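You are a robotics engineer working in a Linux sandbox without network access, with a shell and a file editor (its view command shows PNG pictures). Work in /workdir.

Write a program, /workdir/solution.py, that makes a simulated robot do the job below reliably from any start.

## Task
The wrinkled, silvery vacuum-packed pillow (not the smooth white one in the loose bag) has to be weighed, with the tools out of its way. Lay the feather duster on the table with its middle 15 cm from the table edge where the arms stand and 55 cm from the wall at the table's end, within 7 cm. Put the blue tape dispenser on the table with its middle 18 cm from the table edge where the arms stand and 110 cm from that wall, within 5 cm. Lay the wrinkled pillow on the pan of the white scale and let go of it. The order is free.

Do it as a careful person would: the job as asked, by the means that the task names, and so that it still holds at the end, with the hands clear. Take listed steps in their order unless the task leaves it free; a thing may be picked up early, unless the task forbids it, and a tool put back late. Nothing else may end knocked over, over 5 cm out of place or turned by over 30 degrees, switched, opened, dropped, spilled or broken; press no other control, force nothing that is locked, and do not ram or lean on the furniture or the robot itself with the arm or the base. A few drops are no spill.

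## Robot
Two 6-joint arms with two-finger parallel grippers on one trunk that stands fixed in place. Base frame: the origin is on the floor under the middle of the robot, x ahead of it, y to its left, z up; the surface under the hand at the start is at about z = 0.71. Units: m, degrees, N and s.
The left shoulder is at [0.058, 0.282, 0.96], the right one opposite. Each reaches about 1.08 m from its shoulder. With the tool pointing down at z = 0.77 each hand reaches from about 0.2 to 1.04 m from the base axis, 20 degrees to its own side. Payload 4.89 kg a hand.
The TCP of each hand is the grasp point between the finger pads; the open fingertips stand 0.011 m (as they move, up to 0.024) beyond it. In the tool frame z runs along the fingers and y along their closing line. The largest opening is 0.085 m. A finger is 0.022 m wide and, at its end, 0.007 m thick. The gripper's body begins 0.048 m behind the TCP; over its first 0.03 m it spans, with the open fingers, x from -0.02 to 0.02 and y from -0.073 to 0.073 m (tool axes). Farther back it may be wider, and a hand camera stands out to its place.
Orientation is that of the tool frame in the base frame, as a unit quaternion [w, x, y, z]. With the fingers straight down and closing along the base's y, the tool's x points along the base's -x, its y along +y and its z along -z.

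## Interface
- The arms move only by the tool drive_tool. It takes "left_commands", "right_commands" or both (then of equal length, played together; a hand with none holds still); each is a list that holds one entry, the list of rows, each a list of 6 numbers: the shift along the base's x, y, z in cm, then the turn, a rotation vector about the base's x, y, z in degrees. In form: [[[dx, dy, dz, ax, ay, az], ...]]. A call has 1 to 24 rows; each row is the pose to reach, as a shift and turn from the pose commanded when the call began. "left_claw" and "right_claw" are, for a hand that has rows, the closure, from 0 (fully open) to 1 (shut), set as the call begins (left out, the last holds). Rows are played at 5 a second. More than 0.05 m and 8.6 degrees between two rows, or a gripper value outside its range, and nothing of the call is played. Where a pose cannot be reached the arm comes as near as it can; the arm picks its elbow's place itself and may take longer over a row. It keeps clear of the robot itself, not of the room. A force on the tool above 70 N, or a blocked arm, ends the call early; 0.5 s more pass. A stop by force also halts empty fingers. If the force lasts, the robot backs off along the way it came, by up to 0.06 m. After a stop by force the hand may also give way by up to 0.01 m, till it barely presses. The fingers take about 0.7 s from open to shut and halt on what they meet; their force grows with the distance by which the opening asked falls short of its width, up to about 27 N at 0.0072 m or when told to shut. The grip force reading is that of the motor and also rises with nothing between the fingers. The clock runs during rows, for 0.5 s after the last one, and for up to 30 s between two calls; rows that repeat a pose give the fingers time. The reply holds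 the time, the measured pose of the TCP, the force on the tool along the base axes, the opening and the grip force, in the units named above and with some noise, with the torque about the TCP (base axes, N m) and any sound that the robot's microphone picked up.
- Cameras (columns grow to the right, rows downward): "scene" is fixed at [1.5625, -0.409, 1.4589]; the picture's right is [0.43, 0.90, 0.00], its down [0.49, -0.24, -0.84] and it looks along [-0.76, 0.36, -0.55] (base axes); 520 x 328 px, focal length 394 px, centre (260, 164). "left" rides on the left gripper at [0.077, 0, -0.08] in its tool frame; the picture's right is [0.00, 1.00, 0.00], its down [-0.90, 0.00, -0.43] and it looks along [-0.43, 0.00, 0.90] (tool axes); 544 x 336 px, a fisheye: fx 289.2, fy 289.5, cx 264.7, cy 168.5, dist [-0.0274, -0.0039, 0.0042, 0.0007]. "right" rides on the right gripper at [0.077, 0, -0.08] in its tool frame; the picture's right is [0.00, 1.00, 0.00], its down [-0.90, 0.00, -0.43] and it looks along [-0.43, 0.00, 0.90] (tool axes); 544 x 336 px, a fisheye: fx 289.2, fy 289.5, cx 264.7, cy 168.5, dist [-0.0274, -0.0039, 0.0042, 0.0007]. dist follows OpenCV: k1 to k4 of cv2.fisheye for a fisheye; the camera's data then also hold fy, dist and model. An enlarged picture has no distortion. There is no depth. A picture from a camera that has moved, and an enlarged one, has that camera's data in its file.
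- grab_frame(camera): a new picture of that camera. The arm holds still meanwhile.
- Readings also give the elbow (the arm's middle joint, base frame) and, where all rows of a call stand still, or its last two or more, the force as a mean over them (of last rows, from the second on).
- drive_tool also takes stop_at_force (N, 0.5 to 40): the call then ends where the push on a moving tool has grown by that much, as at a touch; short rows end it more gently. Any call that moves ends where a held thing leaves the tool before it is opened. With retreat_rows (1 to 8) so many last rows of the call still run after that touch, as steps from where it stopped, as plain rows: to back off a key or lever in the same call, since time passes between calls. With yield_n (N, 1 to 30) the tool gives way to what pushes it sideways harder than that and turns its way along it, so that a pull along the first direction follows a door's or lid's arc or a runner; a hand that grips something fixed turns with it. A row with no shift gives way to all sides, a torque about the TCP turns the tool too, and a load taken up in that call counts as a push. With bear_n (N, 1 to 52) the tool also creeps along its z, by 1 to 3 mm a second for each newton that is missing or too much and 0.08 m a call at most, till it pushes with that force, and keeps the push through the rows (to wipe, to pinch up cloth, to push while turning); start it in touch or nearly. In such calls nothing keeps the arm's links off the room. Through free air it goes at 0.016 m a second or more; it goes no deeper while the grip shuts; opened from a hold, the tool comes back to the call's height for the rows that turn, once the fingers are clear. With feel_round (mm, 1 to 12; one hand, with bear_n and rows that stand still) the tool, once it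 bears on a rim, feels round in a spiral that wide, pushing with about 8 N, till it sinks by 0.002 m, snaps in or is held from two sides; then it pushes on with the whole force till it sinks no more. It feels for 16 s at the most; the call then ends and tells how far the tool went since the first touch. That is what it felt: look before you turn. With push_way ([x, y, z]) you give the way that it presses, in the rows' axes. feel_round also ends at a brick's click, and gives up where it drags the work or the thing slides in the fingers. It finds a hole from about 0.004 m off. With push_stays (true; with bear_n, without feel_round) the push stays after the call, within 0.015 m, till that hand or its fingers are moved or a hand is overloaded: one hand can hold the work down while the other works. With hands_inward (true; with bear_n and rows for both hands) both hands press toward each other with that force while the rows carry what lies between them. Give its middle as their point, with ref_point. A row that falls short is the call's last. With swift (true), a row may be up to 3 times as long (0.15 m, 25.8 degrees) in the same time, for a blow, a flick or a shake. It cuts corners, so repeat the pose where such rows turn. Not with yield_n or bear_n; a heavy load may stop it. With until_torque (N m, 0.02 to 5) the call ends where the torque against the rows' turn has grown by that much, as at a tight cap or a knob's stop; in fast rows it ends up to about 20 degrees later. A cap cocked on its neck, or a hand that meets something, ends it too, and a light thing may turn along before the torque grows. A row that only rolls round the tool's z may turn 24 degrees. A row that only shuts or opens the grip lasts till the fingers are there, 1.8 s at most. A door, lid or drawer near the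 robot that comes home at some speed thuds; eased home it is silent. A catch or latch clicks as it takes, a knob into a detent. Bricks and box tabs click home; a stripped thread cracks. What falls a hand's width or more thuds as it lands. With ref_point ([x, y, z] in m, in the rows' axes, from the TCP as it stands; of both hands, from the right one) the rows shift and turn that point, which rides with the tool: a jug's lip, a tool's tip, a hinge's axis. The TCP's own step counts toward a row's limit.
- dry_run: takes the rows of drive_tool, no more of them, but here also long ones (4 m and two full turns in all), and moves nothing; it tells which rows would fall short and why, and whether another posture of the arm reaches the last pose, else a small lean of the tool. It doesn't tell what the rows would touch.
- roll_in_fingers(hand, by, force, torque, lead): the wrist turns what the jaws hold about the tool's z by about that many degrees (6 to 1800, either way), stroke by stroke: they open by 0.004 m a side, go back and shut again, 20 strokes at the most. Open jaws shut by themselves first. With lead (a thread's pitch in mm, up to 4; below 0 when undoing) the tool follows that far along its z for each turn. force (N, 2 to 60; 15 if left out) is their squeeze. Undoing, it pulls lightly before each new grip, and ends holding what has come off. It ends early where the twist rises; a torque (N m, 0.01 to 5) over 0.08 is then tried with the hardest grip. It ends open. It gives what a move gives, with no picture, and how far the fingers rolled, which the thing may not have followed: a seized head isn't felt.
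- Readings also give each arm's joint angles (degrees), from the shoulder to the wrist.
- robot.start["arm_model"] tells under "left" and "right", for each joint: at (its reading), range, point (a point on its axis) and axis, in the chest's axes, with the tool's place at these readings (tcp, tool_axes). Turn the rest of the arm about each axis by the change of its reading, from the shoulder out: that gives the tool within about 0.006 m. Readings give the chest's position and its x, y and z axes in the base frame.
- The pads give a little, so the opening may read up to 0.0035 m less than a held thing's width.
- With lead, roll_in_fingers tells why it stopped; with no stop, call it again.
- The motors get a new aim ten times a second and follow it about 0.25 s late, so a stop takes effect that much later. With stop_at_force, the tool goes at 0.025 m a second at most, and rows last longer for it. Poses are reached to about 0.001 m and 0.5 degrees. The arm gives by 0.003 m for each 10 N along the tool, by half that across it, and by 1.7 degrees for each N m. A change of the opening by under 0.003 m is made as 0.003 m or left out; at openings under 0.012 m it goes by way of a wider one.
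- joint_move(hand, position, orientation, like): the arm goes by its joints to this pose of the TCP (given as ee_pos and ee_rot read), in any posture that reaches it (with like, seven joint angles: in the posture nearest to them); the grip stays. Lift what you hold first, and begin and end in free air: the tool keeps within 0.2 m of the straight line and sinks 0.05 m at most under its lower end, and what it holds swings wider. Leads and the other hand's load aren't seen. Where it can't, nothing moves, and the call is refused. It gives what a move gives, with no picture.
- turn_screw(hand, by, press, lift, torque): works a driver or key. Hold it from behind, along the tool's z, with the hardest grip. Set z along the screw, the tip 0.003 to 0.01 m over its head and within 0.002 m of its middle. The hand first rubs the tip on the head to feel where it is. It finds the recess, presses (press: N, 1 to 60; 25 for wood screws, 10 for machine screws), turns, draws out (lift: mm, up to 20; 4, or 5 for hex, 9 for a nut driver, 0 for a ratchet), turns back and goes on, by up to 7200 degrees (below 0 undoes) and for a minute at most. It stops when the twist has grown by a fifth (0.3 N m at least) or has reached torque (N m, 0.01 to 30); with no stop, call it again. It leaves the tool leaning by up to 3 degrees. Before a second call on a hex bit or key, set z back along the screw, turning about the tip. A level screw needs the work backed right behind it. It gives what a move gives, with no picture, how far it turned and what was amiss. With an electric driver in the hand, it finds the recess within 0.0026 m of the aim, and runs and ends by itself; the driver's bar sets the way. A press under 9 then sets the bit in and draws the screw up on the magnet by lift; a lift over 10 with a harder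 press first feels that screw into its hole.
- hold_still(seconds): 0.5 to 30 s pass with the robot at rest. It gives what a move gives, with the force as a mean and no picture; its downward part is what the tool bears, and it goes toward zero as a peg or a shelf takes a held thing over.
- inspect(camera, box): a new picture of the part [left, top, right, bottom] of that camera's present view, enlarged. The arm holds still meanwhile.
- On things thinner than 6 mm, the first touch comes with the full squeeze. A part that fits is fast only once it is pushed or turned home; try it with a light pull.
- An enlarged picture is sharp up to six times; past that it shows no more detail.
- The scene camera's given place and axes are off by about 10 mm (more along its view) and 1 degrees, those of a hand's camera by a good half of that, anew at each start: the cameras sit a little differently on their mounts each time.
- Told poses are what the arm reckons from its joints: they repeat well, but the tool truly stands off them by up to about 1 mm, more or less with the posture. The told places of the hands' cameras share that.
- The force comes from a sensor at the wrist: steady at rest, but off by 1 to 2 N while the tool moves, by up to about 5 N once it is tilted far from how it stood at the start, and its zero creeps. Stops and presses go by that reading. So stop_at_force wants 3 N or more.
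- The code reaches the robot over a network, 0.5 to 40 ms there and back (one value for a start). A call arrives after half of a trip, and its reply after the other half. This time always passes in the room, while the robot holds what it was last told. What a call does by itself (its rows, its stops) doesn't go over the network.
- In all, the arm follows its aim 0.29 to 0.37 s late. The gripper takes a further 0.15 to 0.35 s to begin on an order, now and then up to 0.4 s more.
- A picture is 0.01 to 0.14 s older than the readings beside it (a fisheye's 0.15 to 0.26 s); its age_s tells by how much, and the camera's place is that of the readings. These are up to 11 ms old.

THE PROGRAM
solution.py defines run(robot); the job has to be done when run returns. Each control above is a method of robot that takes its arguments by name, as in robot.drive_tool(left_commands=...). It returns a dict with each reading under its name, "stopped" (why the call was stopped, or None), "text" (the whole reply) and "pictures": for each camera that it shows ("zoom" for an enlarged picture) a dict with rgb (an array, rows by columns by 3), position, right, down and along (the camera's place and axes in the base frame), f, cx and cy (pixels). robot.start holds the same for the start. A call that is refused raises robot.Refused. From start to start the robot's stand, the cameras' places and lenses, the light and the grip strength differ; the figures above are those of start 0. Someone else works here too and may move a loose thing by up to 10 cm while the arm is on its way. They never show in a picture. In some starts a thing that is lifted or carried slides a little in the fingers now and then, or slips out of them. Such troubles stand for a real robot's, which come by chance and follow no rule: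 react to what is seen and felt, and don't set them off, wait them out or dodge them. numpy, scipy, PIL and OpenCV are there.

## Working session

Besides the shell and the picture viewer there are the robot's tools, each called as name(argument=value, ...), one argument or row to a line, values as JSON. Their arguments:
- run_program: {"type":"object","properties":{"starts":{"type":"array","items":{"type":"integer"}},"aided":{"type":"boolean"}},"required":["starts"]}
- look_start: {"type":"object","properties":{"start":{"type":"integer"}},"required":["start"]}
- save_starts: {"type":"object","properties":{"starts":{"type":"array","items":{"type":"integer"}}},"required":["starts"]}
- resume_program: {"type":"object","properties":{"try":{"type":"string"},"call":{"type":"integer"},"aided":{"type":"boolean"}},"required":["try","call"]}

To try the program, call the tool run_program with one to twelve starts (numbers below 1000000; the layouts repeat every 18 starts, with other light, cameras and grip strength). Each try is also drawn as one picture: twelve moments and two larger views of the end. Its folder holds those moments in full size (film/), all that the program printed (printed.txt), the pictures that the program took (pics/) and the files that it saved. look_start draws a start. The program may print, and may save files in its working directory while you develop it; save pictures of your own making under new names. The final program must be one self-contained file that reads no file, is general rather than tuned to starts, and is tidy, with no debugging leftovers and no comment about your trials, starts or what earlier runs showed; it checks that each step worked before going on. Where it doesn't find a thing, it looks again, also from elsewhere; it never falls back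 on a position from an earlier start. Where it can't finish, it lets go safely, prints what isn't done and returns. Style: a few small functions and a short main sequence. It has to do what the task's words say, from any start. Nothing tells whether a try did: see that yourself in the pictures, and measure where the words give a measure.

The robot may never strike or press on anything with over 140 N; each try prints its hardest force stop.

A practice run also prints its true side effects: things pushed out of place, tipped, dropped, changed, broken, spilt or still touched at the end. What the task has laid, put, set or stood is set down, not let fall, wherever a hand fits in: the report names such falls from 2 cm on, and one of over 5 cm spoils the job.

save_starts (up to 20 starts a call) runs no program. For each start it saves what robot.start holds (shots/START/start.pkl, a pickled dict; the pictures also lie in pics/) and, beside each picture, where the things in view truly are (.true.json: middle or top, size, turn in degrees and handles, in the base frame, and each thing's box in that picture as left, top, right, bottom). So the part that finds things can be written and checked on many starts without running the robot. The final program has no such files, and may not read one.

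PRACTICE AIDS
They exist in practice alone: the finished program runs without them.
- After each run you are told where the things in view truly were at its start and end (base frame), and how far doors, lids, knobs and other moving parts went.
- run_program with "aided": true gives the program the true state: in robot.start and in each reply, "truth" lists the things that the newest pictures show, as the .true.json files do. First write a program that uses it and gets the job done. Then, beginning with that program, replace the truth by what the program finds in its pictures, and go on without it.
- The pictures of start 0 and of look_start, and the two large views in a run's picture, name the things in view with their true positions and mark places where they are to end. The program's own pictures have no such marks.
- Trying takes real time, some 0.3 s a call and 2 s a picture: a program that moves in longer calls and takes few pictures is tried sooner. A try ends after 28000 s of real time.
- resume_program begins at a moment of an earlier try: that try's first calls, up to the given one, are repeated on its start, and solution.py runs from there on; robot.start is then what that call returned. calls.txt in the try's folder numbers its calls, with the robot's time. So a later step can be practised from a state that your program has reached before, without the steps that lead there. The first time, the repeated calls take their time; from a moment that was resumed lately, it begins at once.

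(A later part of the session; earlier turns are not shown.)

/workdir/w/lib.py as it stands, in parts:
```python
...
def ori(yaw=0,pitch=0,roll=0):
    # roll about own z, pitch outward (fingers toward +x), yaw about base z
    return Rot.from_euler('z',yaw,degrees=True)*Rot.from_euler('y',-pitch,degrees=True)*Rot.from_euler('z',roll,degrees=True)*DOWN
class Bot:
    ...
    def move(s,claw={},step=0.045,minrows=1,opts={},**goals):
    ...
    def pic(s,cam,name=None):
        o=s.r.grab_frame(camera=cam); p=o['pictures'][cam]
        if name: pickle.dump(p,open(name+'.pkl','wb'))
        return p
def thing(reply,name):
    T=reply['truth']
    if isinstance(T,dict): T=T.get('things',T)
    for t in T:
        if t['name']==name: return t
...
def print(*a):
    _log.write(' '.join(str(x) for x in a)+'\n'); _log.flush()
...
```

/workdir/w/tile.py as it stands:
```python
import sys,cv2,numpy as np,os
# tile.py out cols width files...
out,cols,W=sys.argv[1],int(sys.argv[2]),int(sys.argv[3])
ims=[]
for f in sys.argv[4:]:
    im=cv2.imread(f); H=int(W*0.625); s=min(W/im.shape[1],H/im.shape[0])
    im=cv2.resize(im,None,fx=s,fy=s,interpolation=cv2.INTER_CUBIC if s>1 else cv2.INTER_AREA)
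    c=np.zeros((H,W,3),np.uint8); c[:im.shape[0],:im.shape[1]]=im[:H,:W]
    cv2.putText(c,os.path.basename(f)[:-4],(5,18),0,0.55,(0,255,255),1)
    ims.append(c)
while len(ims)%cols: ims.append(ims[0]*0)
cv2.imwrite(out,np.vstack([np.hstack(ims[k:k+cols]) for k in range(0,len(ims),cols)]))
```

run_program(
  starts=[1,4,7,10,12,16],
  aided=true,
)

```text
start 1: the program ran to its end; ended at 15 s after 15 calls; force stops 0; side effects: none; picture: runs/009_start1/film.png
truly, at the start (base frame, m): feather duster middle [0.98, 0.486, 0.727], turned -170.0 degrees; packing table back strip top [0.365, -0.15, 0.71], turned 90.0 degrees; tape dispenser middle [0.586, -0.052, 0.758], turned 90.0 degrees; vacuum-packed pillow middle [0.92, 0.041, 0.74]; parcel scale pan top [0.618, -0.05, 0.728], turned -90.0 degrees; packing tape roll middle [0.55, 0.4, 0.734], turned 90.0 degrees; tape brake middle [0.622, -0.089, 0.758], turned to -0.0 degrees (shut 0.0, open 2.0); packing tape roll middle [0.618, -0.05, 0.758], turned to 0.0 degrees (shut 0.0, open 360.0); packing tape roll middle [0.555, 0.54, 0.734], turned 90.0 degrees; parcel scale tare button middle [0.514, -0.105, 0.729], slid to -0.0 (shut 0.0, open 0.002); parcel scale middle [0.6, -0.05, 0.719], turned -90.0 degrees; shipping label middle [0.55, 0.24, 0.71], turned -98.0 degrees; bag bundle middle [0.819, 0.648, 0.78]
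truly, at the end (base frame, m): feather duster middle [0.98, 0.486, 0.727], turned -170.0 degrees; packing table back strip top [0.365, -0.15, 0.71], turned 90.0 degrees; tape dispenser middle [0.586, -0.052, 0.758], turned 90.0 degrees; vacuum-packed pillow middle [0.92, 0.041, 0.74]; parcel scale pan top [0.618, -0.05, 0.728], turned -90.0 degrees; packing tape roll middle [0.618, -0.05, 0.758], turned to 0.0 degrees (shut 0.0, open 360.0); tape brake middle [0.622, -0.089, 0.758], turned to -0.0 degrees (shut 0.0, open 2.0); parcel scale tare button middle [0.514, -0.105, 0.729], slid to -0.0 (shut 0.0, open 0.002); parcel scale middle [0.6, -0.05, 0.719], turned -90.0 degrees
truly, parts that move: tape brake turns from 0 (shut) to 2 (open) degrees: -0 at the start, -0 to -0 on the way, -0 at the end; packing tape roll turns from 0 (shut) to 360 (open) degrees: 0 at the start, 0 to 0 on the way, 0 at the end; parcel scale tare button slides from 0 (shut) to 2 (open) mm: -0 at the start, -0 to -0 on the way, -0 at the end; packing tape roll turns from 0 (shut) to 360 (open) degrees: 0 at the start, 0 to 0 on the way, 0 at the end

start 4: the program ran to its end; ended at 13 s after 15 calls; force stops 0; side effects: none; picture: runs/009_start4/film.png
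truly, at the start (base frame, m): feather duster middle [0.98, 0.436, 0.727], turned -170.0 degrees; packing table back strip top [0.365, -0.2, 0.71], turned 90.0 degrees; tape dispenser middle [0.586, -0.102, 0.758], turned 90.0 degrees; vacuum-packed pillow middle [0.92, -0.009, 0.74]; parcel scale pan top [0.618, -0.1, 0.728], turned -90.0 degrees; packing tape roll middle [0.55, 0.35, 0.734], turned 90.0 degrees; shipping label middle [0.55, 0.19, 0.71], turned -98.0 degrees; packing tape roll middle [0.555, 0.49, 0.734], turned 90.0 degrees; tape brake middle [0.622, -0.139, 0.758], turned to -0.0 degrees (shut 0.0, open 2.0); bag bundle middle [0.819, 0.598, 0.78]; packing tape roll middle [0.618, -0.1, 0.758], turned to 0.0 degrees (shut 0.0, open 360.0); parcel scale middle [0.6, -0.1, 0.719], turned -90.0 degrees; parcel scale tare button middle [0.514, -0.155, 0.729], slid to -0.0 (shut 0.0, open 0.002)
truly, at the end (base frame, m): feather duster middle [0.98, 0.436, 0.727], turned -170.0 degrees; packing table back strip top [0.365, -0.2, 0.71], turned 90.0 degrees; tape dispenser middle [0.586, -0.102, 0.758], turned 90.0 degrees; vacuum-packed pillow middle [0.92, -0.009, 0.74]; parcel scale pan top [0.618, -0.1, 0.728], turned -90.0 degrees; parcel scale tare button middle [0.514, -0.155, 0.729], slid to -0.0 (shut 0.0, open 0.002); tape brake middle [0.622, -0.139, 0.758], turned to -0.0 degrees (shut 0.0, open 2.0); packing tape roll middle [0.618, -0.1, 0.758], turned to 0.0 degrees (shut 0.0, open 360.0)
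truly, parts that move: tape brake turns from 0 (shut) to 2 (open) degrees: -0 at the start, -0 to -0 on the way, -0 at the end; packing tape roll turns from 0 (shut) to 360 (open) degrees: 0 at the start, 0 to 0 on the way, 0 at the end; parcel scale tare button slides from 0 (shut) to 2 (open) mm: -0 at the start, -0 to -0 on the way, -0 at the end; packing tape roll turns from 0 (shut) to 360 (open) degrees: 0 at the start, 0 to 0 on the way, 0 at the end

start 7: the program ran to its end; ended at 13 s after 15 calls; force stops 0; side effects: none; picture: runs/009_start7/film.png
truly, at the start (base frame, m): feather duster middle [1.03, 0.386, 0.727], turned -170.0 degrees; packing table back strip top [0.415, -0.25, 0.71], turned 90.0 degrees; tape dispenser middle [0.636, -0.152, 0.758], turned 90.0 degrees; vacuum-packed pillow middle [0.97, -0.059, 0.74]; parcel scale pan top [0.668, -0.15, 0.728], turned -90.0 degrees; packing tape roll middle [0.6, 0.3, 0.734], turned 90.0 degrees; packing tape roll middle [0.605, 0.44, 0.734], turned 90.0 degrees; tape brake middle [0.672, -0.189, 0.758], turned to -0.0 degrees (shut 0.0, open 2.0); shipping label middle [0.6, 0.14, 0.71], turned -98.0 degrees; packing tape roll middle [0.668, -0.15, 0.758], turned to 0.0 degrees (shut 0.0, open 360.0); parcel scale tare button middle [0.564, -0.205, 0.729], slid to -0.0 (shut 0.0, open 0.002); parcel scale middle [0.65, -0.15, 0.719], turned -90.0 degrees; bag bundle middle [0.869, 0.548, 0.78]
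truly, at the end (base frame, m): feather duster middle [1.03, 0.386, 0.727], turned -170.0 degrees; packing table back strip top [0.415, -0.25, 0.71], turned 90.0 degrees; tape dispenser middle [0.636, -0.152, 0.758], turned 90.0 degrees; vacuum-packed pillow middle [0.97, -0.059, 0.74]; parcel scale pan top [0.668, -0.15, 0.728], turned -90.0 degrees; parcel scale tare button middle [0.564, -0.205, 0.729], slid to -0.0 (shut 0.0, open 0.002); tape brake middle [0.672, -0.189, 0.758], turned to -0.0 degrees (shut 0.0, open 2.0); packing tape roll middle [0.668, -0.15, 0.758], turned to 0.0 degrees (shut 0.0, open 360.0); parcel scale middle [0.65, -0.15, 0.719], turned -90.0 degrees
truly, parts that move: tape brake turns from 0 (shut) to 2 (open) degrees: -0 at the start, -0 to -0 on the way, -0 at the end; packing tape roll turns from 0 (shut) to 360 (open) degrees: 0 at the start, 0 to 0 on the way, 0 at the end; parcel scale tare button slides from 0 (shut) to 2 (open) mm: -0 at the start, -0 to -0 on the way, -0 at the end; packing tape roll turns from 0 (shut) to 360 (open) degrees: 0 at the start, 0 to 0 on the way, 0 at the end

start 10: the program ran to its end; ended at 13 s after 15 calls; force stops 0; side effects: none; picture: runs/009_start10/film.png
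truly, at the start (base frame, m): feather duster middle [1.03, 0.386, 0.727], turned -170.0 degrees; packing table back strip top [0.415, -0.25, 0.71], turned 90.0 degrees; tape dispenser middle [0.636, -0.152, 0.758], turned 90.0 degrees; vacuum-packed pillow middle [0.97, -0.059, 0.74]; parcel scale pan top [0.668, -0.15, 0.728], turned -90.0 degrees; tape brake middle [0.672, -0.189, 0.758], turned to -0.0 degrees (shut 0.0, open 2.0); packing tape roll middle [0.668, -0.15, 0.758], turned to 0.0 degrees (shut 0.0, open 360.0); parcel scale tare button middle [0.564, -0.205, 0.729], slid to -0.0 (shut 0.0, open 0.002); parcel scale middle [0.65, -0.15, 0.719], turned -90.0 degrees; packing tape roll middle [0.605, 0.44, 0.734], turned 90.0 degrees; packing tape roll middle [0.6, 0.3, 0.734], turned 90.0 degrees
truly, at the end (base frame, m): feather duster middle [1.03, 0.386, 0.727], turned -170.0 degrees; packing table back strip top [0.415, -0.25, 0.71], turned 90.0 degrees; tape dispenser middle [0.636, -0.152, 0.758], turned 90.0 degrees; vacuum-packed pillow middle [0.97, -0.059, 0.74]; parcel scale pan top [0.668, -0.15, 0.728], turned -90.0 degrees; parcel scale tare button middle [0.564, -0.205, 0.729], slid to -0.0 (shut 0.0, open 0.002); tape brake middle [0.672, -0.189, 0.758], turned to -0.0 degrees (shut 0.0, open 2.0); packing tape roll middle [0.668, -0.15, 0.758], turned to 0.0 degrees (shut 0.0, open 360.0); parcel scale middle [0.65, -0.15, 0.719], turned -90.0 degrees; shipping label middle [0.6, 0.14, 0.71], turned -98.0 degrees
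truly, parts that move: tape brake turns from 0 (shut) to 2 (open) degrees: -0 at the start, -0 to -0 on the way, -0 at the end; packing tape roll turns from 0 (shut) to 360 (open) degrees: 0 at the start, 0 to 0 on the way, 0 at the end; parcel scale tare button slides from 0 (shut) to 2 (open) mm: -0 at the start, -0 to -0 on the way, -0 at the end; packing tape roll turns from 0 (shut) to 360 (open) degrees: 0 at the start, 0 to 0 on the way, 0 at the end

start 12: the program ran to its end; ended at 12 s after 15 calls; force stops 0; side effects: none; picture: runs/009_start12/film.png
truly, at the start (base frame, m): feather duster middle [0.98, 0.436, 0.727], turned -170.0 degrees; packing table back strip top [0.365, -0.2, 0.71], turned 90.0 degrees; tape dispenser middle [0.586, -0.102, 0.758], turned 90.0 degrees; vacuum-packed pillow middle [0.92, -0.009, 0.74]; parcel scale pan top [0.618, -0.1, 0.728], turned -90.0 degrees; tape brake middle [0.622, -0.139, 0.758], turned to -0.0 degrees (shut 0.0, open 2.0); packing tape roll middle [0.55, 0.35, 0.734], turned 90.0 degrees; parcel scale tare button middle [0.514, -0.155, 0.729], slid to -0.0 (shut 0.0, open 0.002); packing tape roll middle [0.618, -0.1, 0.758], turned to 0.0 degrees (shut 0.0, open 360.0); packing tape roll middle [0.555, 0.49, 0.734], turned 90.0 degrees; parcel scale middle [0.6, -0.1, 0.719], turned -90.0 degrees; shipping label middle [0.55, 0.19, 0.71], turned -98.0 degrees; bag bundle middle [0.819, 0.598, 0.78]
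truly, at the end (base frame, m): feather duster middle [0.98, 0.436, 0.727], turned -170.0 degrees; packing table back strip top [0.365, -0.2, 0.71], turned 90.0 degrees; tape dispenser middle [0.586, -0.102, 0.758], turned 90.0 degrees; vacuum-packed pillow middle [0.92, -0.009, 0.74]; parcel scale pan top [0.618, -0.1, 0.728], turned -90.0 degrees; parcel scale tare button middle [0.514, -0.155, 0.729], slid to -0.0 (shut 0.0, open 0.002); tape brake middle [0.622, -0.139, 0.758], turned to -0.0 degrees (shut 0.0, open 2.0); packing tape roll middle [0.618, -0.1, 0.758], turned to 0.0 degrees (shut 0.0, open 360.0)
truly, parts that move: tape brake turns from 0 (shut) to 2 (open) degrees: -0 at the start, -0 to -0 on the way, -0 at the end; parcel scale tare button slides from 0 (shut) to 2 (open) mm: -0 at the start, -0 to -0 on the way, -0 at the end; packing tape roll turns from 0 (shut) to 360 (open) degrees: 0 at the start, 0 to 0 on the way, 0 at the end; packing tape roll turns from 0 (shut) to 360 (open) degrees: 0 at the start, 0 to 0 on the way, 0 at the end

start 16: the program ran to its end; ended at 14 s after 15 calls; force stops 0; side effects: none; picture: runs/009_start16/film.png
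truly, at the start (base frame, m): feather duster middle [1.03, 0.486, 0.727], turned -170.0 degrees; packing table back strip top [0.415, -0.15, 0.71], turned 90.0 degrees; tape dispenser middle [0.636, -0.052, 0.758], turned 90.0 degrees; vacuum-packed pillow middle [0.97, 0.041, 0.74]; parcel scale pan top [0.668, -0.05, 0.728], turned -90.0 degrees; parcel scale tare button middle [0.564, -0.105, 0.729], slid to -0.0 (shut 0.0, open 0.002); tape brake middle [0.672, -0.089, 0.758], turned to -0.0 degrees (shut 0.0, open 2.0); packing tape roll middle [0.668, -0.05, 0.758], turned to 0.0 degrees (shut 0.0, open 360.0); parcel scale middle [0.65, -0.05, 0.719], turned -90.0 degrees; packing tape roll middle [0.605, 0.54, 0.734], turned 90.0 degrees; packing tape roll middle [0.6, 0.4, 0.734], turned 90.0 degrees
truly, at the end (base frame, m): feather duster middle [1.03, 0.486, 0.727], turned -170.0 degrees; packing table back strip top [0.415, -0.15, 0.71], turned 90.0 degrees; tape dispenser middle [0.636, -0.052, 0.758], turned 90.0 degrees; vacuum-packed pillow middle [0.97, 0.041, 0.74]; parcel scale pan top [0.668, -0.05, 0.728], turned -90.0 degrees; packing tape roll middle [0.668, -0.05, 0.758], turned to 0.0 degrees (shut 0.0, open 360.0); tape brake middle [0.672, -0.089, 0.758], turned to -0.0 degrees (shut 0.0, open 2.0); parcel scale middle [0.65, -0.05, 0.719], turned -90.0 degrees; parcel scale tare button middle [0.564, -0.105, 0.729], slid to -0.0 (shut 0.0, open 0.002)
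truly, parts that move: parcel scale tare button slides from 0 (shut) to 2 (open) mm: -0 at the start, -0 to -0 on the way, -0 at the end; tape brake turns from 0 (shut) to 2 (open) degrees: -0 at the start, -0 to -0 on the way, -0 at the end; packing tape roll turns from 0 (shut) to 360 (open) degrees: 0 at the start, 0 to 0 on the way, 0 at the end; packing tape roll turns from 0 (shut) to 360 (open) degrees: 0 at the start, 0 to 0 on the way, 0 at the end
```

```bash
cd /workdir; ls runs; R=$(ls -d runs/* | tail -1); cut -c1-110 $R/log.txt; ls $R/pics | grep png | xargs; python3 w/tile.py w/t.png 4 420 $(ls $R/pics/*png | tail -8) $(ls $(ls -d runs/* | tail -3 | head -1)/pics/*png | tail -8)
```

```text
002_start0
003_start0
004_start0
005_start0
006_start0
007_start0
008_start0
009_start1
009_start10
009_start12
009_start16
009_start4
009_start7
left t 1.9 cmd [0.45 0.28 1.1 ] is [0.4503, 0.2795, 1.0998] rot err 0.3 F [0.9, -0.5, -0.9] T [0.08, 0.12, -0.
right t 1.9 cmd [ 0.45 -0.3   1.1 ] is [0.4491, -0.3003, 1.0997] rot err 0.3 F [0.4, -0.3, -0.2] T [0.03, 0.08
left t 3.0 cmd [0.45 0.28 1.1 ] is [0.4493, 0.2801, 1.1005] rot err 0.2 F [-0.7, 0.0, 0.6] T [0.02, -0.09, 0.0
right t 3.0 cmd [ 0.45 -0.3   1.1 ] is [0.4504, -0.3005, 1.101] rot err 0.2 F [0.5, -0.3, 0.3] T [0.05, 0.08, 
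left t 5.3 cmd [0.78 0.28 1.08] is [0.7801, 0.2799, 1.0794] rot err 0.7 F [0.7, -0.4, -0.6] T [0.04, 0.07, 0.0
right t 5.3 cmd [ 0.616 -0.152  0.92 ] is [0.6161, -0.1508, 0.9199] rot err 0.5 F [0.0, -0.6, 0.2] T [0.08, -0
left t 7.5 cmd [0.97  0.376 0.9  ] is [0.97, 0.3761, 0.9002] rot err 0.4 F [0.5, -0.2, -0.3] T [0.0, 0.05, 0.0
right t 7.5 cmd [ 0.5  -0.4   1.05] is [0.4999, -0.401, 1.0495] rot err 0.7 F [0.1, 0.2, -0.4] T [-0.03, 0.03,
left t 10.2 cmd [0.78 0.05 1.05] is [0.7806, 0.0503, 1.0496] rot err 0.4 F [0.8, 0.1, -1.5] T [-0.02, 0.07, 0.
left t 11.3 cmd [0.83 0.05 1.05] is [0.829, 0.0498, 1.051] rot err 0.5 F [0.0, -0.8, -0.8] T [0.08, -0.01, 0.0
left t 12.6 cmd [0.88 0.05 1.05] is [0.8807, 0.0503, 1.0495] rot err 0.1 F [0.2, -0.5, -0.4] T [0.06, 0.01, 0.
000_left.png 000_right.png 000_scene.png 003_left.png 004_right.png 007_left.png 008_right.png 010_left.png 012_left.png 015_left.png 017_left.png
```

View /workdir/w/t.png

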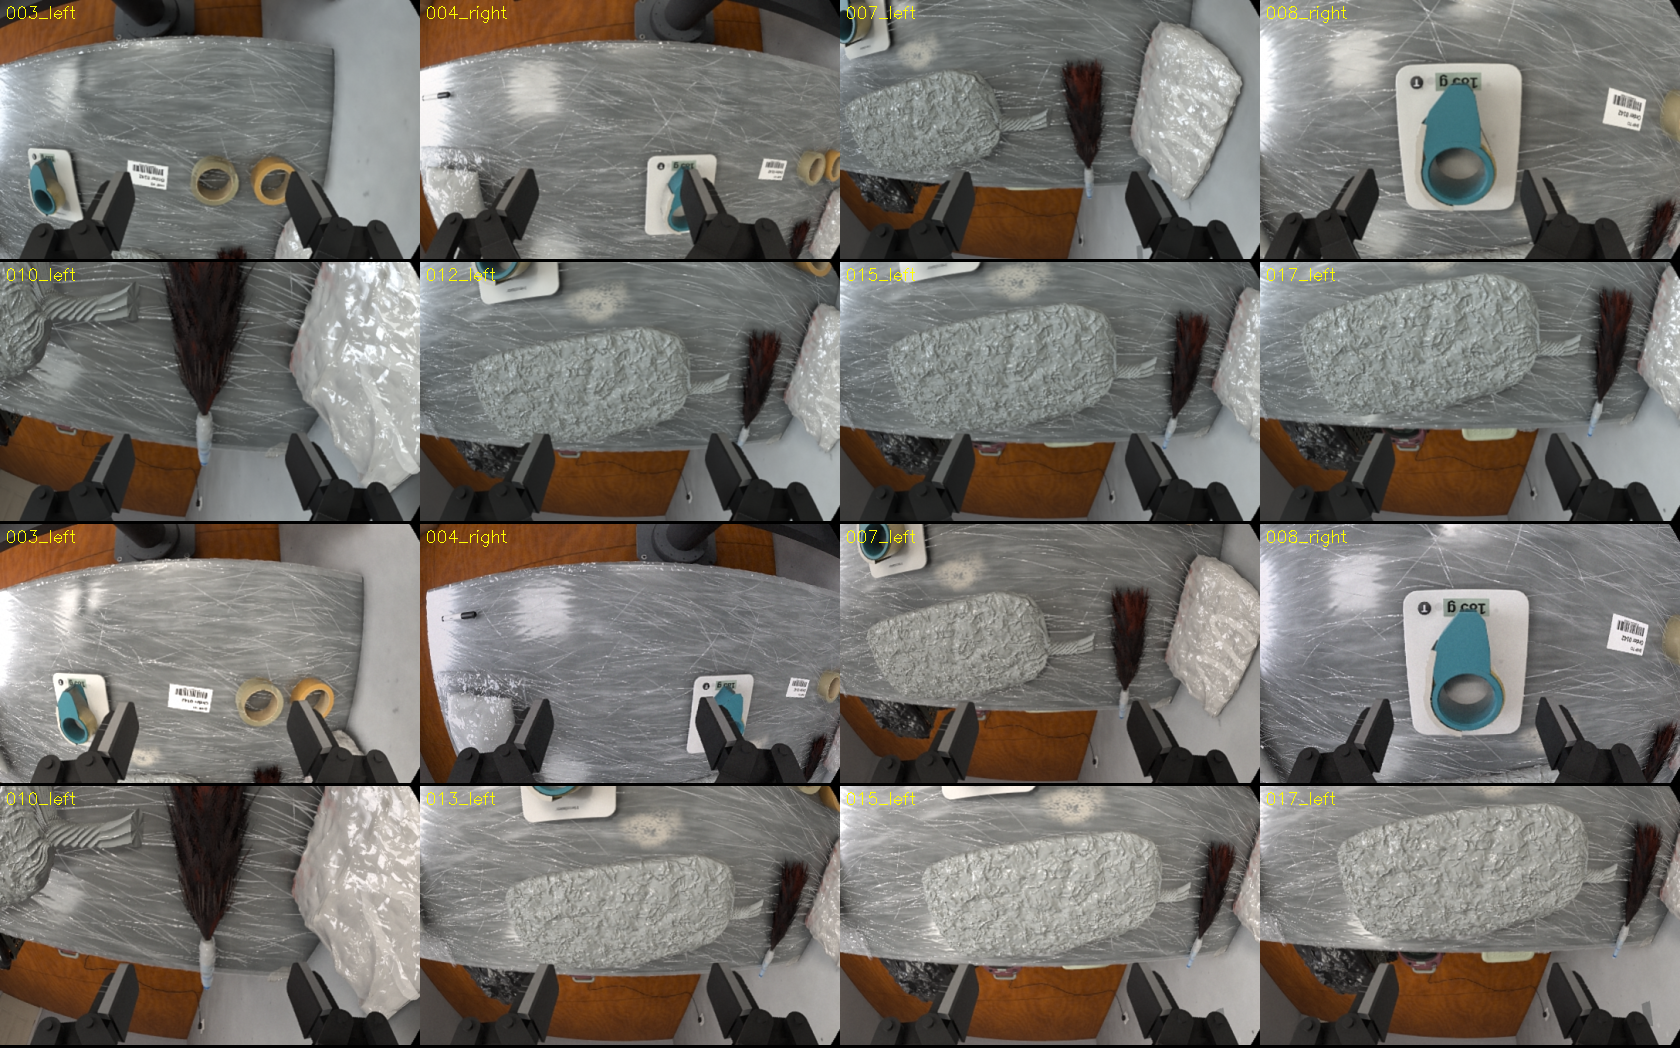

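```bash
cd /workdir; cat > w/off.py <<'E'
import cv2,json,glob,numpy as np
def load(f):
    p=json.load(open(f[:-4]+'.json')); p={k:(np.array(v) if isinstance(v,list) else v) for k,v in p.items()}
    p['rgb']=cv2.imread(f)[:,:,::-1].copy(); return p
def pics(run): return [load(f) for f in sorted(glob.glob(run+'/pics/*.png'))]
def truth(run): return {t['name']:t for t in json.load(open(run+'/truth.json'))}
E
cat > w/s1.py <<'E'
import sys,time; sys.path.insert(0,'w')
from off import *
TABLE=0.71;CELL=0.002
def project(pic,P):
    d=P-pic['position']; x,y,z=d@pic['right'],d@pic['down'],d@pic['along']
    if 'dist' in pic:
        r=np.hypot(x,y)+1e-9; t=np.arctan2(r,z)
        s=t*np.polyval([*pic['dist'][::-1],1],t*t)/r
    else: s=1/np.maximum(z,1e-6)
    return pic['cx']+pic['f']*s*x,pic['cy']+pic.get('fy',pic['f'])*s*y
def grid(x0,x1,y0,y1):
    return np.stack(np.meshgrid(np.arange(x0,x1,CELL),np.arange(y0,y1,CELL),indexing='ij'),-1)
def top(pic,G,z,im):
    u,v=project(pic,np.dstack([G,np.broadcast_to(z,G.shape[:2])]))
    return cv2.remap(im,u.astype('f4'),v.astype('f4'),cv2.INTER_LINEAR)
def blur(a,s): return cv2.GaussianBlur(a,(0,0),s)
def detail(pic):
    g=np.log(pic['rgb'].astype('f4').mean(2)+10); g=blur(g,0.7)-blur(g,3)
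    return g/np.sqrt(blur(g*g,3)+1e-4)
def heights(ps,G):
    D=[detail(p) for p in ps]; zs=np.arange(-0.012,0.105,0.004); S=[]
    for z in zs:
        T=[top(p,G,TABLE+z,d) for p,d in zip(ps,D)]
        s=0
        for a,b in ((0,1),(1,2),(0,2)):
            s=s+blur(T[a]*T[b],3)/np.sqrt(blur(T[a]**2,3)*blur(T[b]**2,3)+1e-3)/3
        S.append(s)
    S=np.array(S); return zs[S.argmax(0)],S.max(0)
out=[]
for run in sorted(glob.glob('runs/009_*')):
    P=pics(run); G=grid(0.68,1.2,-0.42,0.55); t=time.time()
    H,Q=heights(P[-3:],G); print(run,time.time()-t)
    im=cv2.applyColorMap(np.clip((H+0.012)/0.117*255,0,255).astype('u1'),cv2.COLORMAP_JET); im[Q<0.5]=0
    for c in truth(run)['vacuum-packed pillow']['corners']+[truth(run)['vacuum-packed pillow']['centre']]:
        cv2.circle(im,(int((c[1]+0.42)/CELL),int((c[0]-0.68)/CELL)),3,(255,255,255),-1)
    out.append(im)
cv2.imwrite('w/t.png',np.vstack([np.hstack(out[k:k+3]) for k in (0,3)]))
E
python3 w/s1.py
```

```text
runs/009_start1 1.16542387008667
runs/009_start10 0.6376662254333496
runs/009_start12 0.5942099094390869
runs/009_start16 0.6031174659729004
runs/009_start4 0.6246492862701416
runs/009_start7 0.7205383777618408
```

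View /workdir/w/t.png

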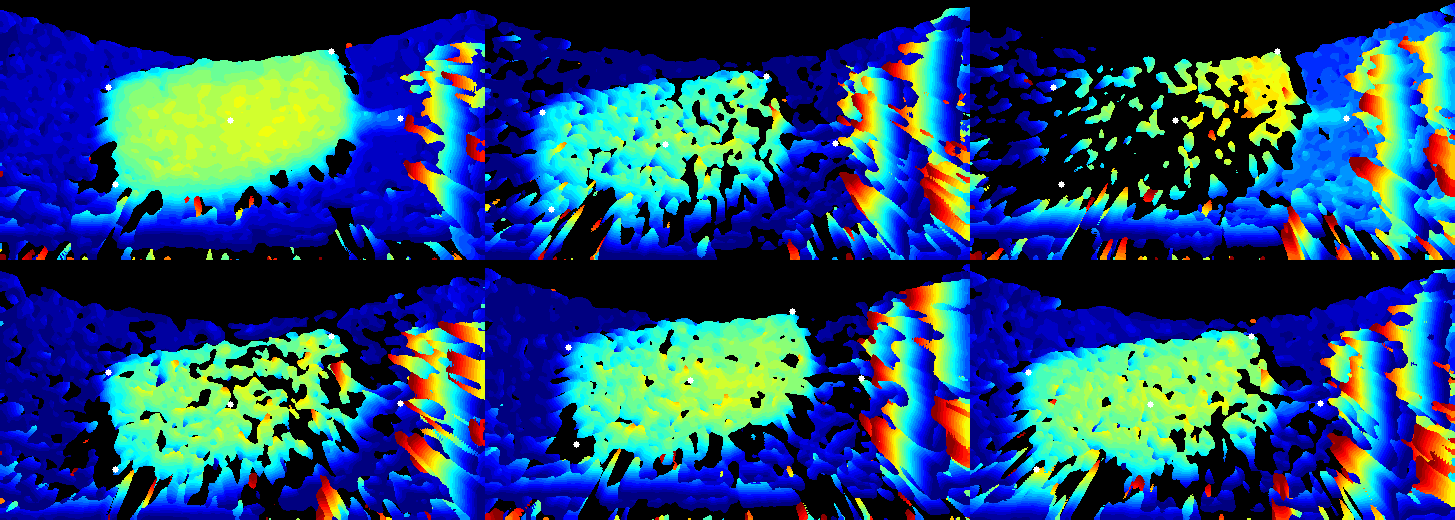

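```bash
cd /workdir; sed -n '1,/^out=\[\]/p' w/s1.py > w/s1b.py; cat >> w/s1b.py <<'E'
for run in sorted(glob.glob('runs/009_*')):
    P=pics(run)[-3:]; c=truth(run)['vacuum-packed pillow']['centre']; G=grid(c[0]-0.06,c[0]+0.06,c[1]-0.15,c[1]+0.15)
    T=[top(p,G,0.769,detail(p)) for p in P]; w=cv2.createHanningWindow(T[0].shape[::-1],cv2.CV_32F)
    print(run,[np.round(np.array(cv2.phaseCorrelate(T[a].copy(),T[a+1].copy(),w)[0])*2,1) for a in (0,1)],[p['age_s'] for p in P])
E
python3 w/s1b.py
cat > w/e8.py <<'E'
import json
def run(robot):
    b=Bot(robot)
    def pic(*h):
        robot.hold_still(seconds=0.8)
        for c in h: b.pic(c)
    json.dump(robot.start['truth'],open('truth.json','w'))
    b.move(left=([0.45,0.28,1.10],ori()),right=([0.45,-0.3,1.10],ori()))
    b.move(left=([0.45,0.28,1.10],ori(0,-15)),right=([0.45,-0.3,1.10],ori(0,-15)))
    pic('left','right')
    d=thing(robot.start,'tape dispenser')['centre']; u=thing(robot.start,'feather duster')['centre']
    b.move(left=([0.82,0.28,1.08],ori(0,10)),right=([d[0]+0.02,d[1],0.92],ori(0,-10)))
    pic('left','right')
    b.move(left=([u[0]-0.11,u[1]-0.02,0.90],ori(10,12)),right=([0.5,-0.4,1.05],ori(0,0)))
    pic('left')
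    for x in (0.76,0.80,0.84):
        b.move(left=([x,0.05,1.10],ori(0,10)))
        pic('left')
E
cat w/lib.py w/e8.py > solution.py
```

```text
runs/009_start1 [array([-0.5,  0.1]), array([1.4, 0.1])] [0.157, 0.174, 0.168]
runs/009_start10 [array([1. , 4.2]), array([ 1.4, -0.6])] [0.202, 0.204, 0.223]
runs/009_start12 [array([1. , 1.8]), array([ 2.3, -2.7])] [0.221, 0.225, 0.229]
runs/009_start16 [array([1.7, 3.9]), array([ 0.1, -1.2])] [0.214, 0.217, 0.22]
runs/009_start4 [array([1.6, 2.4]), array([ 0.3, -0.5])] [0.186, 0.2, 0.191]
runs/009_start7 [array([-0.3,  3.3]), array([ 2.2, -1.5])] [0.223, 0.239, 0.243]
```

run_program(
  starts=[10,12,16,6],
  aided=true,
)

```text
start 10: the program ran to its end; ended at 20 s after 21 calls; force stops 0; side effects: none; picture: runs/010_start10/film.png
truly, at the start (base frame, m): feather duster middle [1.03, 0.386, 0.727], turned -170.0 degrees; packing table back strip top [0.415, -0.25, 0.71], turned 90.0 degrees; tape dispenser middle [0.636, -0.152, 0.758], turned 90.0 degrees; vacuum-packed pillow middle [0.97, -0.059, 0.74]; parcel scale pan top [0.668, -0.15, 0.728], turned -90.0 degrees; tape brake middle [0.672, -0.189, 0.758], turned to -0.0 degrees (shut 0.0, open 2.0); packing tape roll middle [0.668, -0.15, 0.758], turned to 0.0 degrees (shut 0.0, open 360.0); parcel scale tare button middle [0.564, -0.205, 0.729], slid to -0.0 (shut 0.0, open 0.002); parcel scale middle [0.65, -0.15, 0.719], turned -90.0 degrees; packing tape roll middle [0.605, 0.44, 0.734], turned 90.0 degrees; packing tape roll middle [0.6, 0.3, 0.734], turned 90.0 degrees
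truly, at the end (base frame, m): feather duster middle [1.03, 0.386, 0.727], turned -170.0 degrees; packing table back strip top [0.415, -0.25, 0.71], turned 90.0 degrees; tape dispenser middle [0.636, -0.152, 0.758], turned 90.0 degrees; vacuum-packed pillow middle [0.97, -0.059, 0.74]; parcel scale pan top [0.668, -0.15, 0.728], turned -90.0 degrees; parcel scale tare button middle [0.564, -0.205, 0.729], slid to -0.0 (shut 0.0, open 0.002); tape brake middle [0.672, -0.189, 0.758], turned to -0.0 degrees (shut 0.0, open 2.0); packing tape roll middle [0.668, -0.15, 0.758], turned to 0.0 degrees (shut 0.0, open 360.0); parcel scale middle [0.65, -0.15, 0.719], turned -90.0 degrees
truly, parts that move: tape brake turns from 0 (shut) to 2 (open) degrees: -0 at the start, -0 to -0 on the way, -0 at the end; packing tape roll turns from 0 (shut) to 360 (open) degrees: 0 at the start, 0 to 0 on the way, 0 at the end; parcel scale tare button slides from 0 (shut) to 2 (open) mm: -0 at the start, -0 to -0 on the way, -0 at the end; packing tape roll turns from 0 (shut) to 360 (open) degrees: 0 at the start, 0 to 0 on the way, 0 at the end

start 12: the program ran to its end; ended at 20 s after 21 calls; force stops 0; side effects: none; picture: runs/010_start12/film.png
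truly, at the start (base frame, m): feather duster middle [0.98, 0.436, 0.727], turned -170.0 degrees; packing table back strip top [0.365, -0.2, 0.71], turned 90.0 degrees; tape dispenser middle [0.586, -0.102, 0.758], turned 90.0 degrees; vacuum-packed pillow middle [0.92, -0.009, 0.74]; parcel scale pan top [0.618, -0.1, 0.728], turned -90.0 degrees; tape brake middle [0.622, -0.139, 0.758], turned to -0.0 degrees (shut 0.0, open 2.0); packing tape roll middle [0.55, 0.35, 0.734], turned 90.0 degrees; parcel scale tare button middle [0.514, -0.155, 0.729], slid to -0.0 (shut 0.0, open 0.002); packing tape roll middle [0.618, -0.1, 0.758], turned to 0.0 degrees (shut 0.0, open 360.0); packing tape roll middle [0.555, 0.49, 0.734], turned 90.0 degrees; parcel scale middle [0.6, -0.1, 0.719], turned -90.0 degrees; shipping label middle [0.55, 0.19, 0.71], turned -98.0 degrees; bag bundle middle [0.819, 0.598, 0.78]
truly, at the end (base frame, m): feather duster middle [0.98, 0.436, 0.727], turned -170.0 degrees; packing table back strip top [0.365, -0.2, 0.71], turned 90.0 degrees; tape dispenser middle [0.586, -0.102, 0.758], turned 90.0 degrees; vacuum-packed pillow middle [0.92, -0.009, 0.74]; parcel scale pan top [0.618, -0.1, 0.728], turned -90.0 degrees; parcel scale tare button middle [0.514, -0.155, 0.729], slid to -0.0 (shut 0.0, open 0.002); tape brake middle [0.622, -0.139, 0.758], turned to -0.0 degrees (shut 0.0, open 2.0); packing tape roll middle [0.618, -0.1, 0.758], turned to 0.0 degrees (shut 0.0, open 360.0)
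truly, parts that move: tape brake turns from 0 (shut) to 2 (open) degrees: -0 at the start, -0 to -0 on the way, -0 at the end; parcel scale tare button slides from 0 (shut) to 2 (open) mm: -0 at the start, -0 to -0 on the way, -0 at the end; packing tape roll turns from 0 (shut) to 360 (open) degrees: 0 at the start, 0 to 0 on the way, 0 at the end; packing tape roll turns from 0 (shut) to 360 (open) degrees: 0 at the start, 0 to 0 on the way, 0 at the end

start 16: the program ran to its end; ended at 22 s after 21 calls; force stops 0; side effects: none; picture: runs/010_start16/film.png
truly, at the start (base frame, m): feather duster middle [1.03, 0.486, 0.727], turned -170.0 degrees; packing table back strip top [0.415, -0.15, 0.71], turned 90.0 degrees; tape dispenser middle [0.636, -0.052, 0.758], turned 90.0 degrees; vacuum-packed pillow middle [0.97, 0.041, 0.74]; parcel scale pan top [0.668, -0.05, 0.728], turned -90.0 degrees; parcel scale tare button middle [0.564, -0.105, 0.729], slid to -0.0 (shut 0.0, open 0.002); tape brake middle [0.672, -0.089, 0.758], turned to -0.0 degrees (shut 0.0, open 2.0); packing tape roll middle [0.668, -0.05, 0.758], turned to 0.0 degrees (shut 0.0, open 360.0); parcel scale middle [0.65, -0.05, 0.719], turned -90.0 degrees; packing tape roll middle [0.605, 0.54, 0.734], turned 90.0 degrees; packing tape roll middle [0.6, 0.4, 0.734], turned 90.0 degrees
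truly, at the end (base frame, m): feather duster middle [1.03, 0.486, 0.727], turned -170.0 degrees; packing table back strip top [0.415, -0.15, 0.71], turned 90.0 degrees; tape dispenser middle [0.636, -0.052, 0.758], turned 90.0 degrees; vacuum-packed pillow middle [0.97, 0.041, 0.74]; parcel scale pan top [0.668, -0.05, 0.728], turned -90.0 degrees; packing tape roll middle [0.668, -0.05, 0.758], turned to 0.0 degrees (shut 0.0, open 360.0); tape brake middle [0.672, -0.089, 0.758], turned to -0.0 degrees (shut 0.0, open 2.0); parcel scale middle [0.65, -0.05, 0.719], turned -90.0 degrees; parcel scale tare button middle [0.564, -0.105, 0.729], slid to -0.0 (shut 0.0, open 0.002)
truly, parts that move: parcel scale tare button slides from 0 (shut) to 2 (open) mm: -0 at the start, -0 to -0 on the way, -0 at the end; tape brake turns from 0 (shut) to 2 (open) degrees: -0 at the start, -0 to -0 on the way, -0 at the end; packing tape roll turns from 0 (shut) to 360 (open) degrees: 0 at the start, 0 to 0 on the way, 0 at the end; packing tape roll turns from 0 (shut) to 360 (open) degrees: 0 at the start, 0 to 0 on the way, 0 at the end

start 6: the program ran to its end; ended at 21 s after 21 calls; force stops 0; side effects: none; picture: runs/010_start6/film.png
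truly, at the start (base frame, m): feather duster middle [0.98, 0.486, 0.727], turned -170.0 degrees; packing table back strip top [0.365, -0.15, 0.71], turned 90.0 degrees; tape dispenser middle [0.586, -0.052, 0.758], turned 90.0 degrees; vacuum-packed pillow middle [0.92, 0.041, 0.74]; parcel scale pan top [0.618, -0.05, 0.728], turned -90.0 degrees; tape brake middle [0.622, -0.089, 0.758], turned to -0.0 degrees (shut 0.0, open 2.0); packing tape roll middle [0.618, -0.05, 0.758], turned to 0.0 degrees (shut 0.0, open 360.0); parcel scale middle [0.6, -0.05, 0.719], turned -90.0 degrees; parcel scale tare button middle [0.514, -0.105, 0.729], slid to -0.0 (shut 0.0, open 0.002); packing tape roll middle [0.555, 0.54, 0.734], turned 90.0 degrees; packing tape roll middle [0.55, 0.4, 0.734], turned 90.0 degrees
truly, at the end (base frame, m): feather duster middle [0.98, 0.486, 0.727], turned -170.0 degrees; packing table back strip top [0.365, -0.15, 0.71], turned 90.0 degrees; tape dispenser middle [0.586, -0.052, 0.758], turned 90.0 degrees; vacuum-packed pillow middle [0.92, 0.041, 0.74]; parcel scale pan top [0.618, -0.05, 0.728], turned -90.0 degrees; packing tape roll middle [0.618, -0.05, 0.758], turned to 0.0 degrees (shut 0.0, open 360.0); tape brake middle [0.622, -0.089, 0.758], turned to -0.0 degrees (shut 0.0, open 2.0); parcel scale tare button middle [0.514, -0.105, 0.729], slid to -0.0 (shut 0.0, open 0.002)
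truly, parts that move: tape brake turns from 0 (shut) to 2 (open) degrees: -0 at the start, -0 to -0 on the way, -0 at the end; packing tape roll turns from 0 (shut) to 360 (open) degrees: 0 at the start, 0 to 0 on the way, 0 at the end; parcel scale tare button slides from 0 (shut) to 2 (open) mm: -0 at the start, -0 to -0 on the way, -0 at the end; packing tape roll turns from 0 (shut) to 360 (open) degrees: 0 at the start, 0 to 0 on the way, 0 at the end
```

```bash
cd /workdir; sed -i 's/009_/010_/' w/s1.py w/s1b.py; sed -i 's/out\[k:k+3\]) for k in (0,3)/out[k:k+2]) for k in (0,2)/' w/s1.py; python3 w/s1b.py; python3 w/s1.py
```

```text
runs/010_start10 [array([-0. ,  0.6]), array([-0.1,  0.5])] [0.198, 0.211, 0.192]
runs/010_start12 [array([-0.3, -0.3]), array([ 0.4, -0.2])] [0.233, 0.237, 0.241]
runs/010_start16 [array([ 0.1, -0.2]), array([-0.3,  0.5])] [0.22, 0.24, 0.24]
runs/010_start6 [array([ 0. , -0.7]), array([-0.4, -0.7])] [0.166, 0.171, 0.175]
runs/010_start10 1.5559313297271729
runs/010_start12 1.1324756145477295
runs/010_start16 1.098067283630371
runs/010_start6 1.1324045658111572
```

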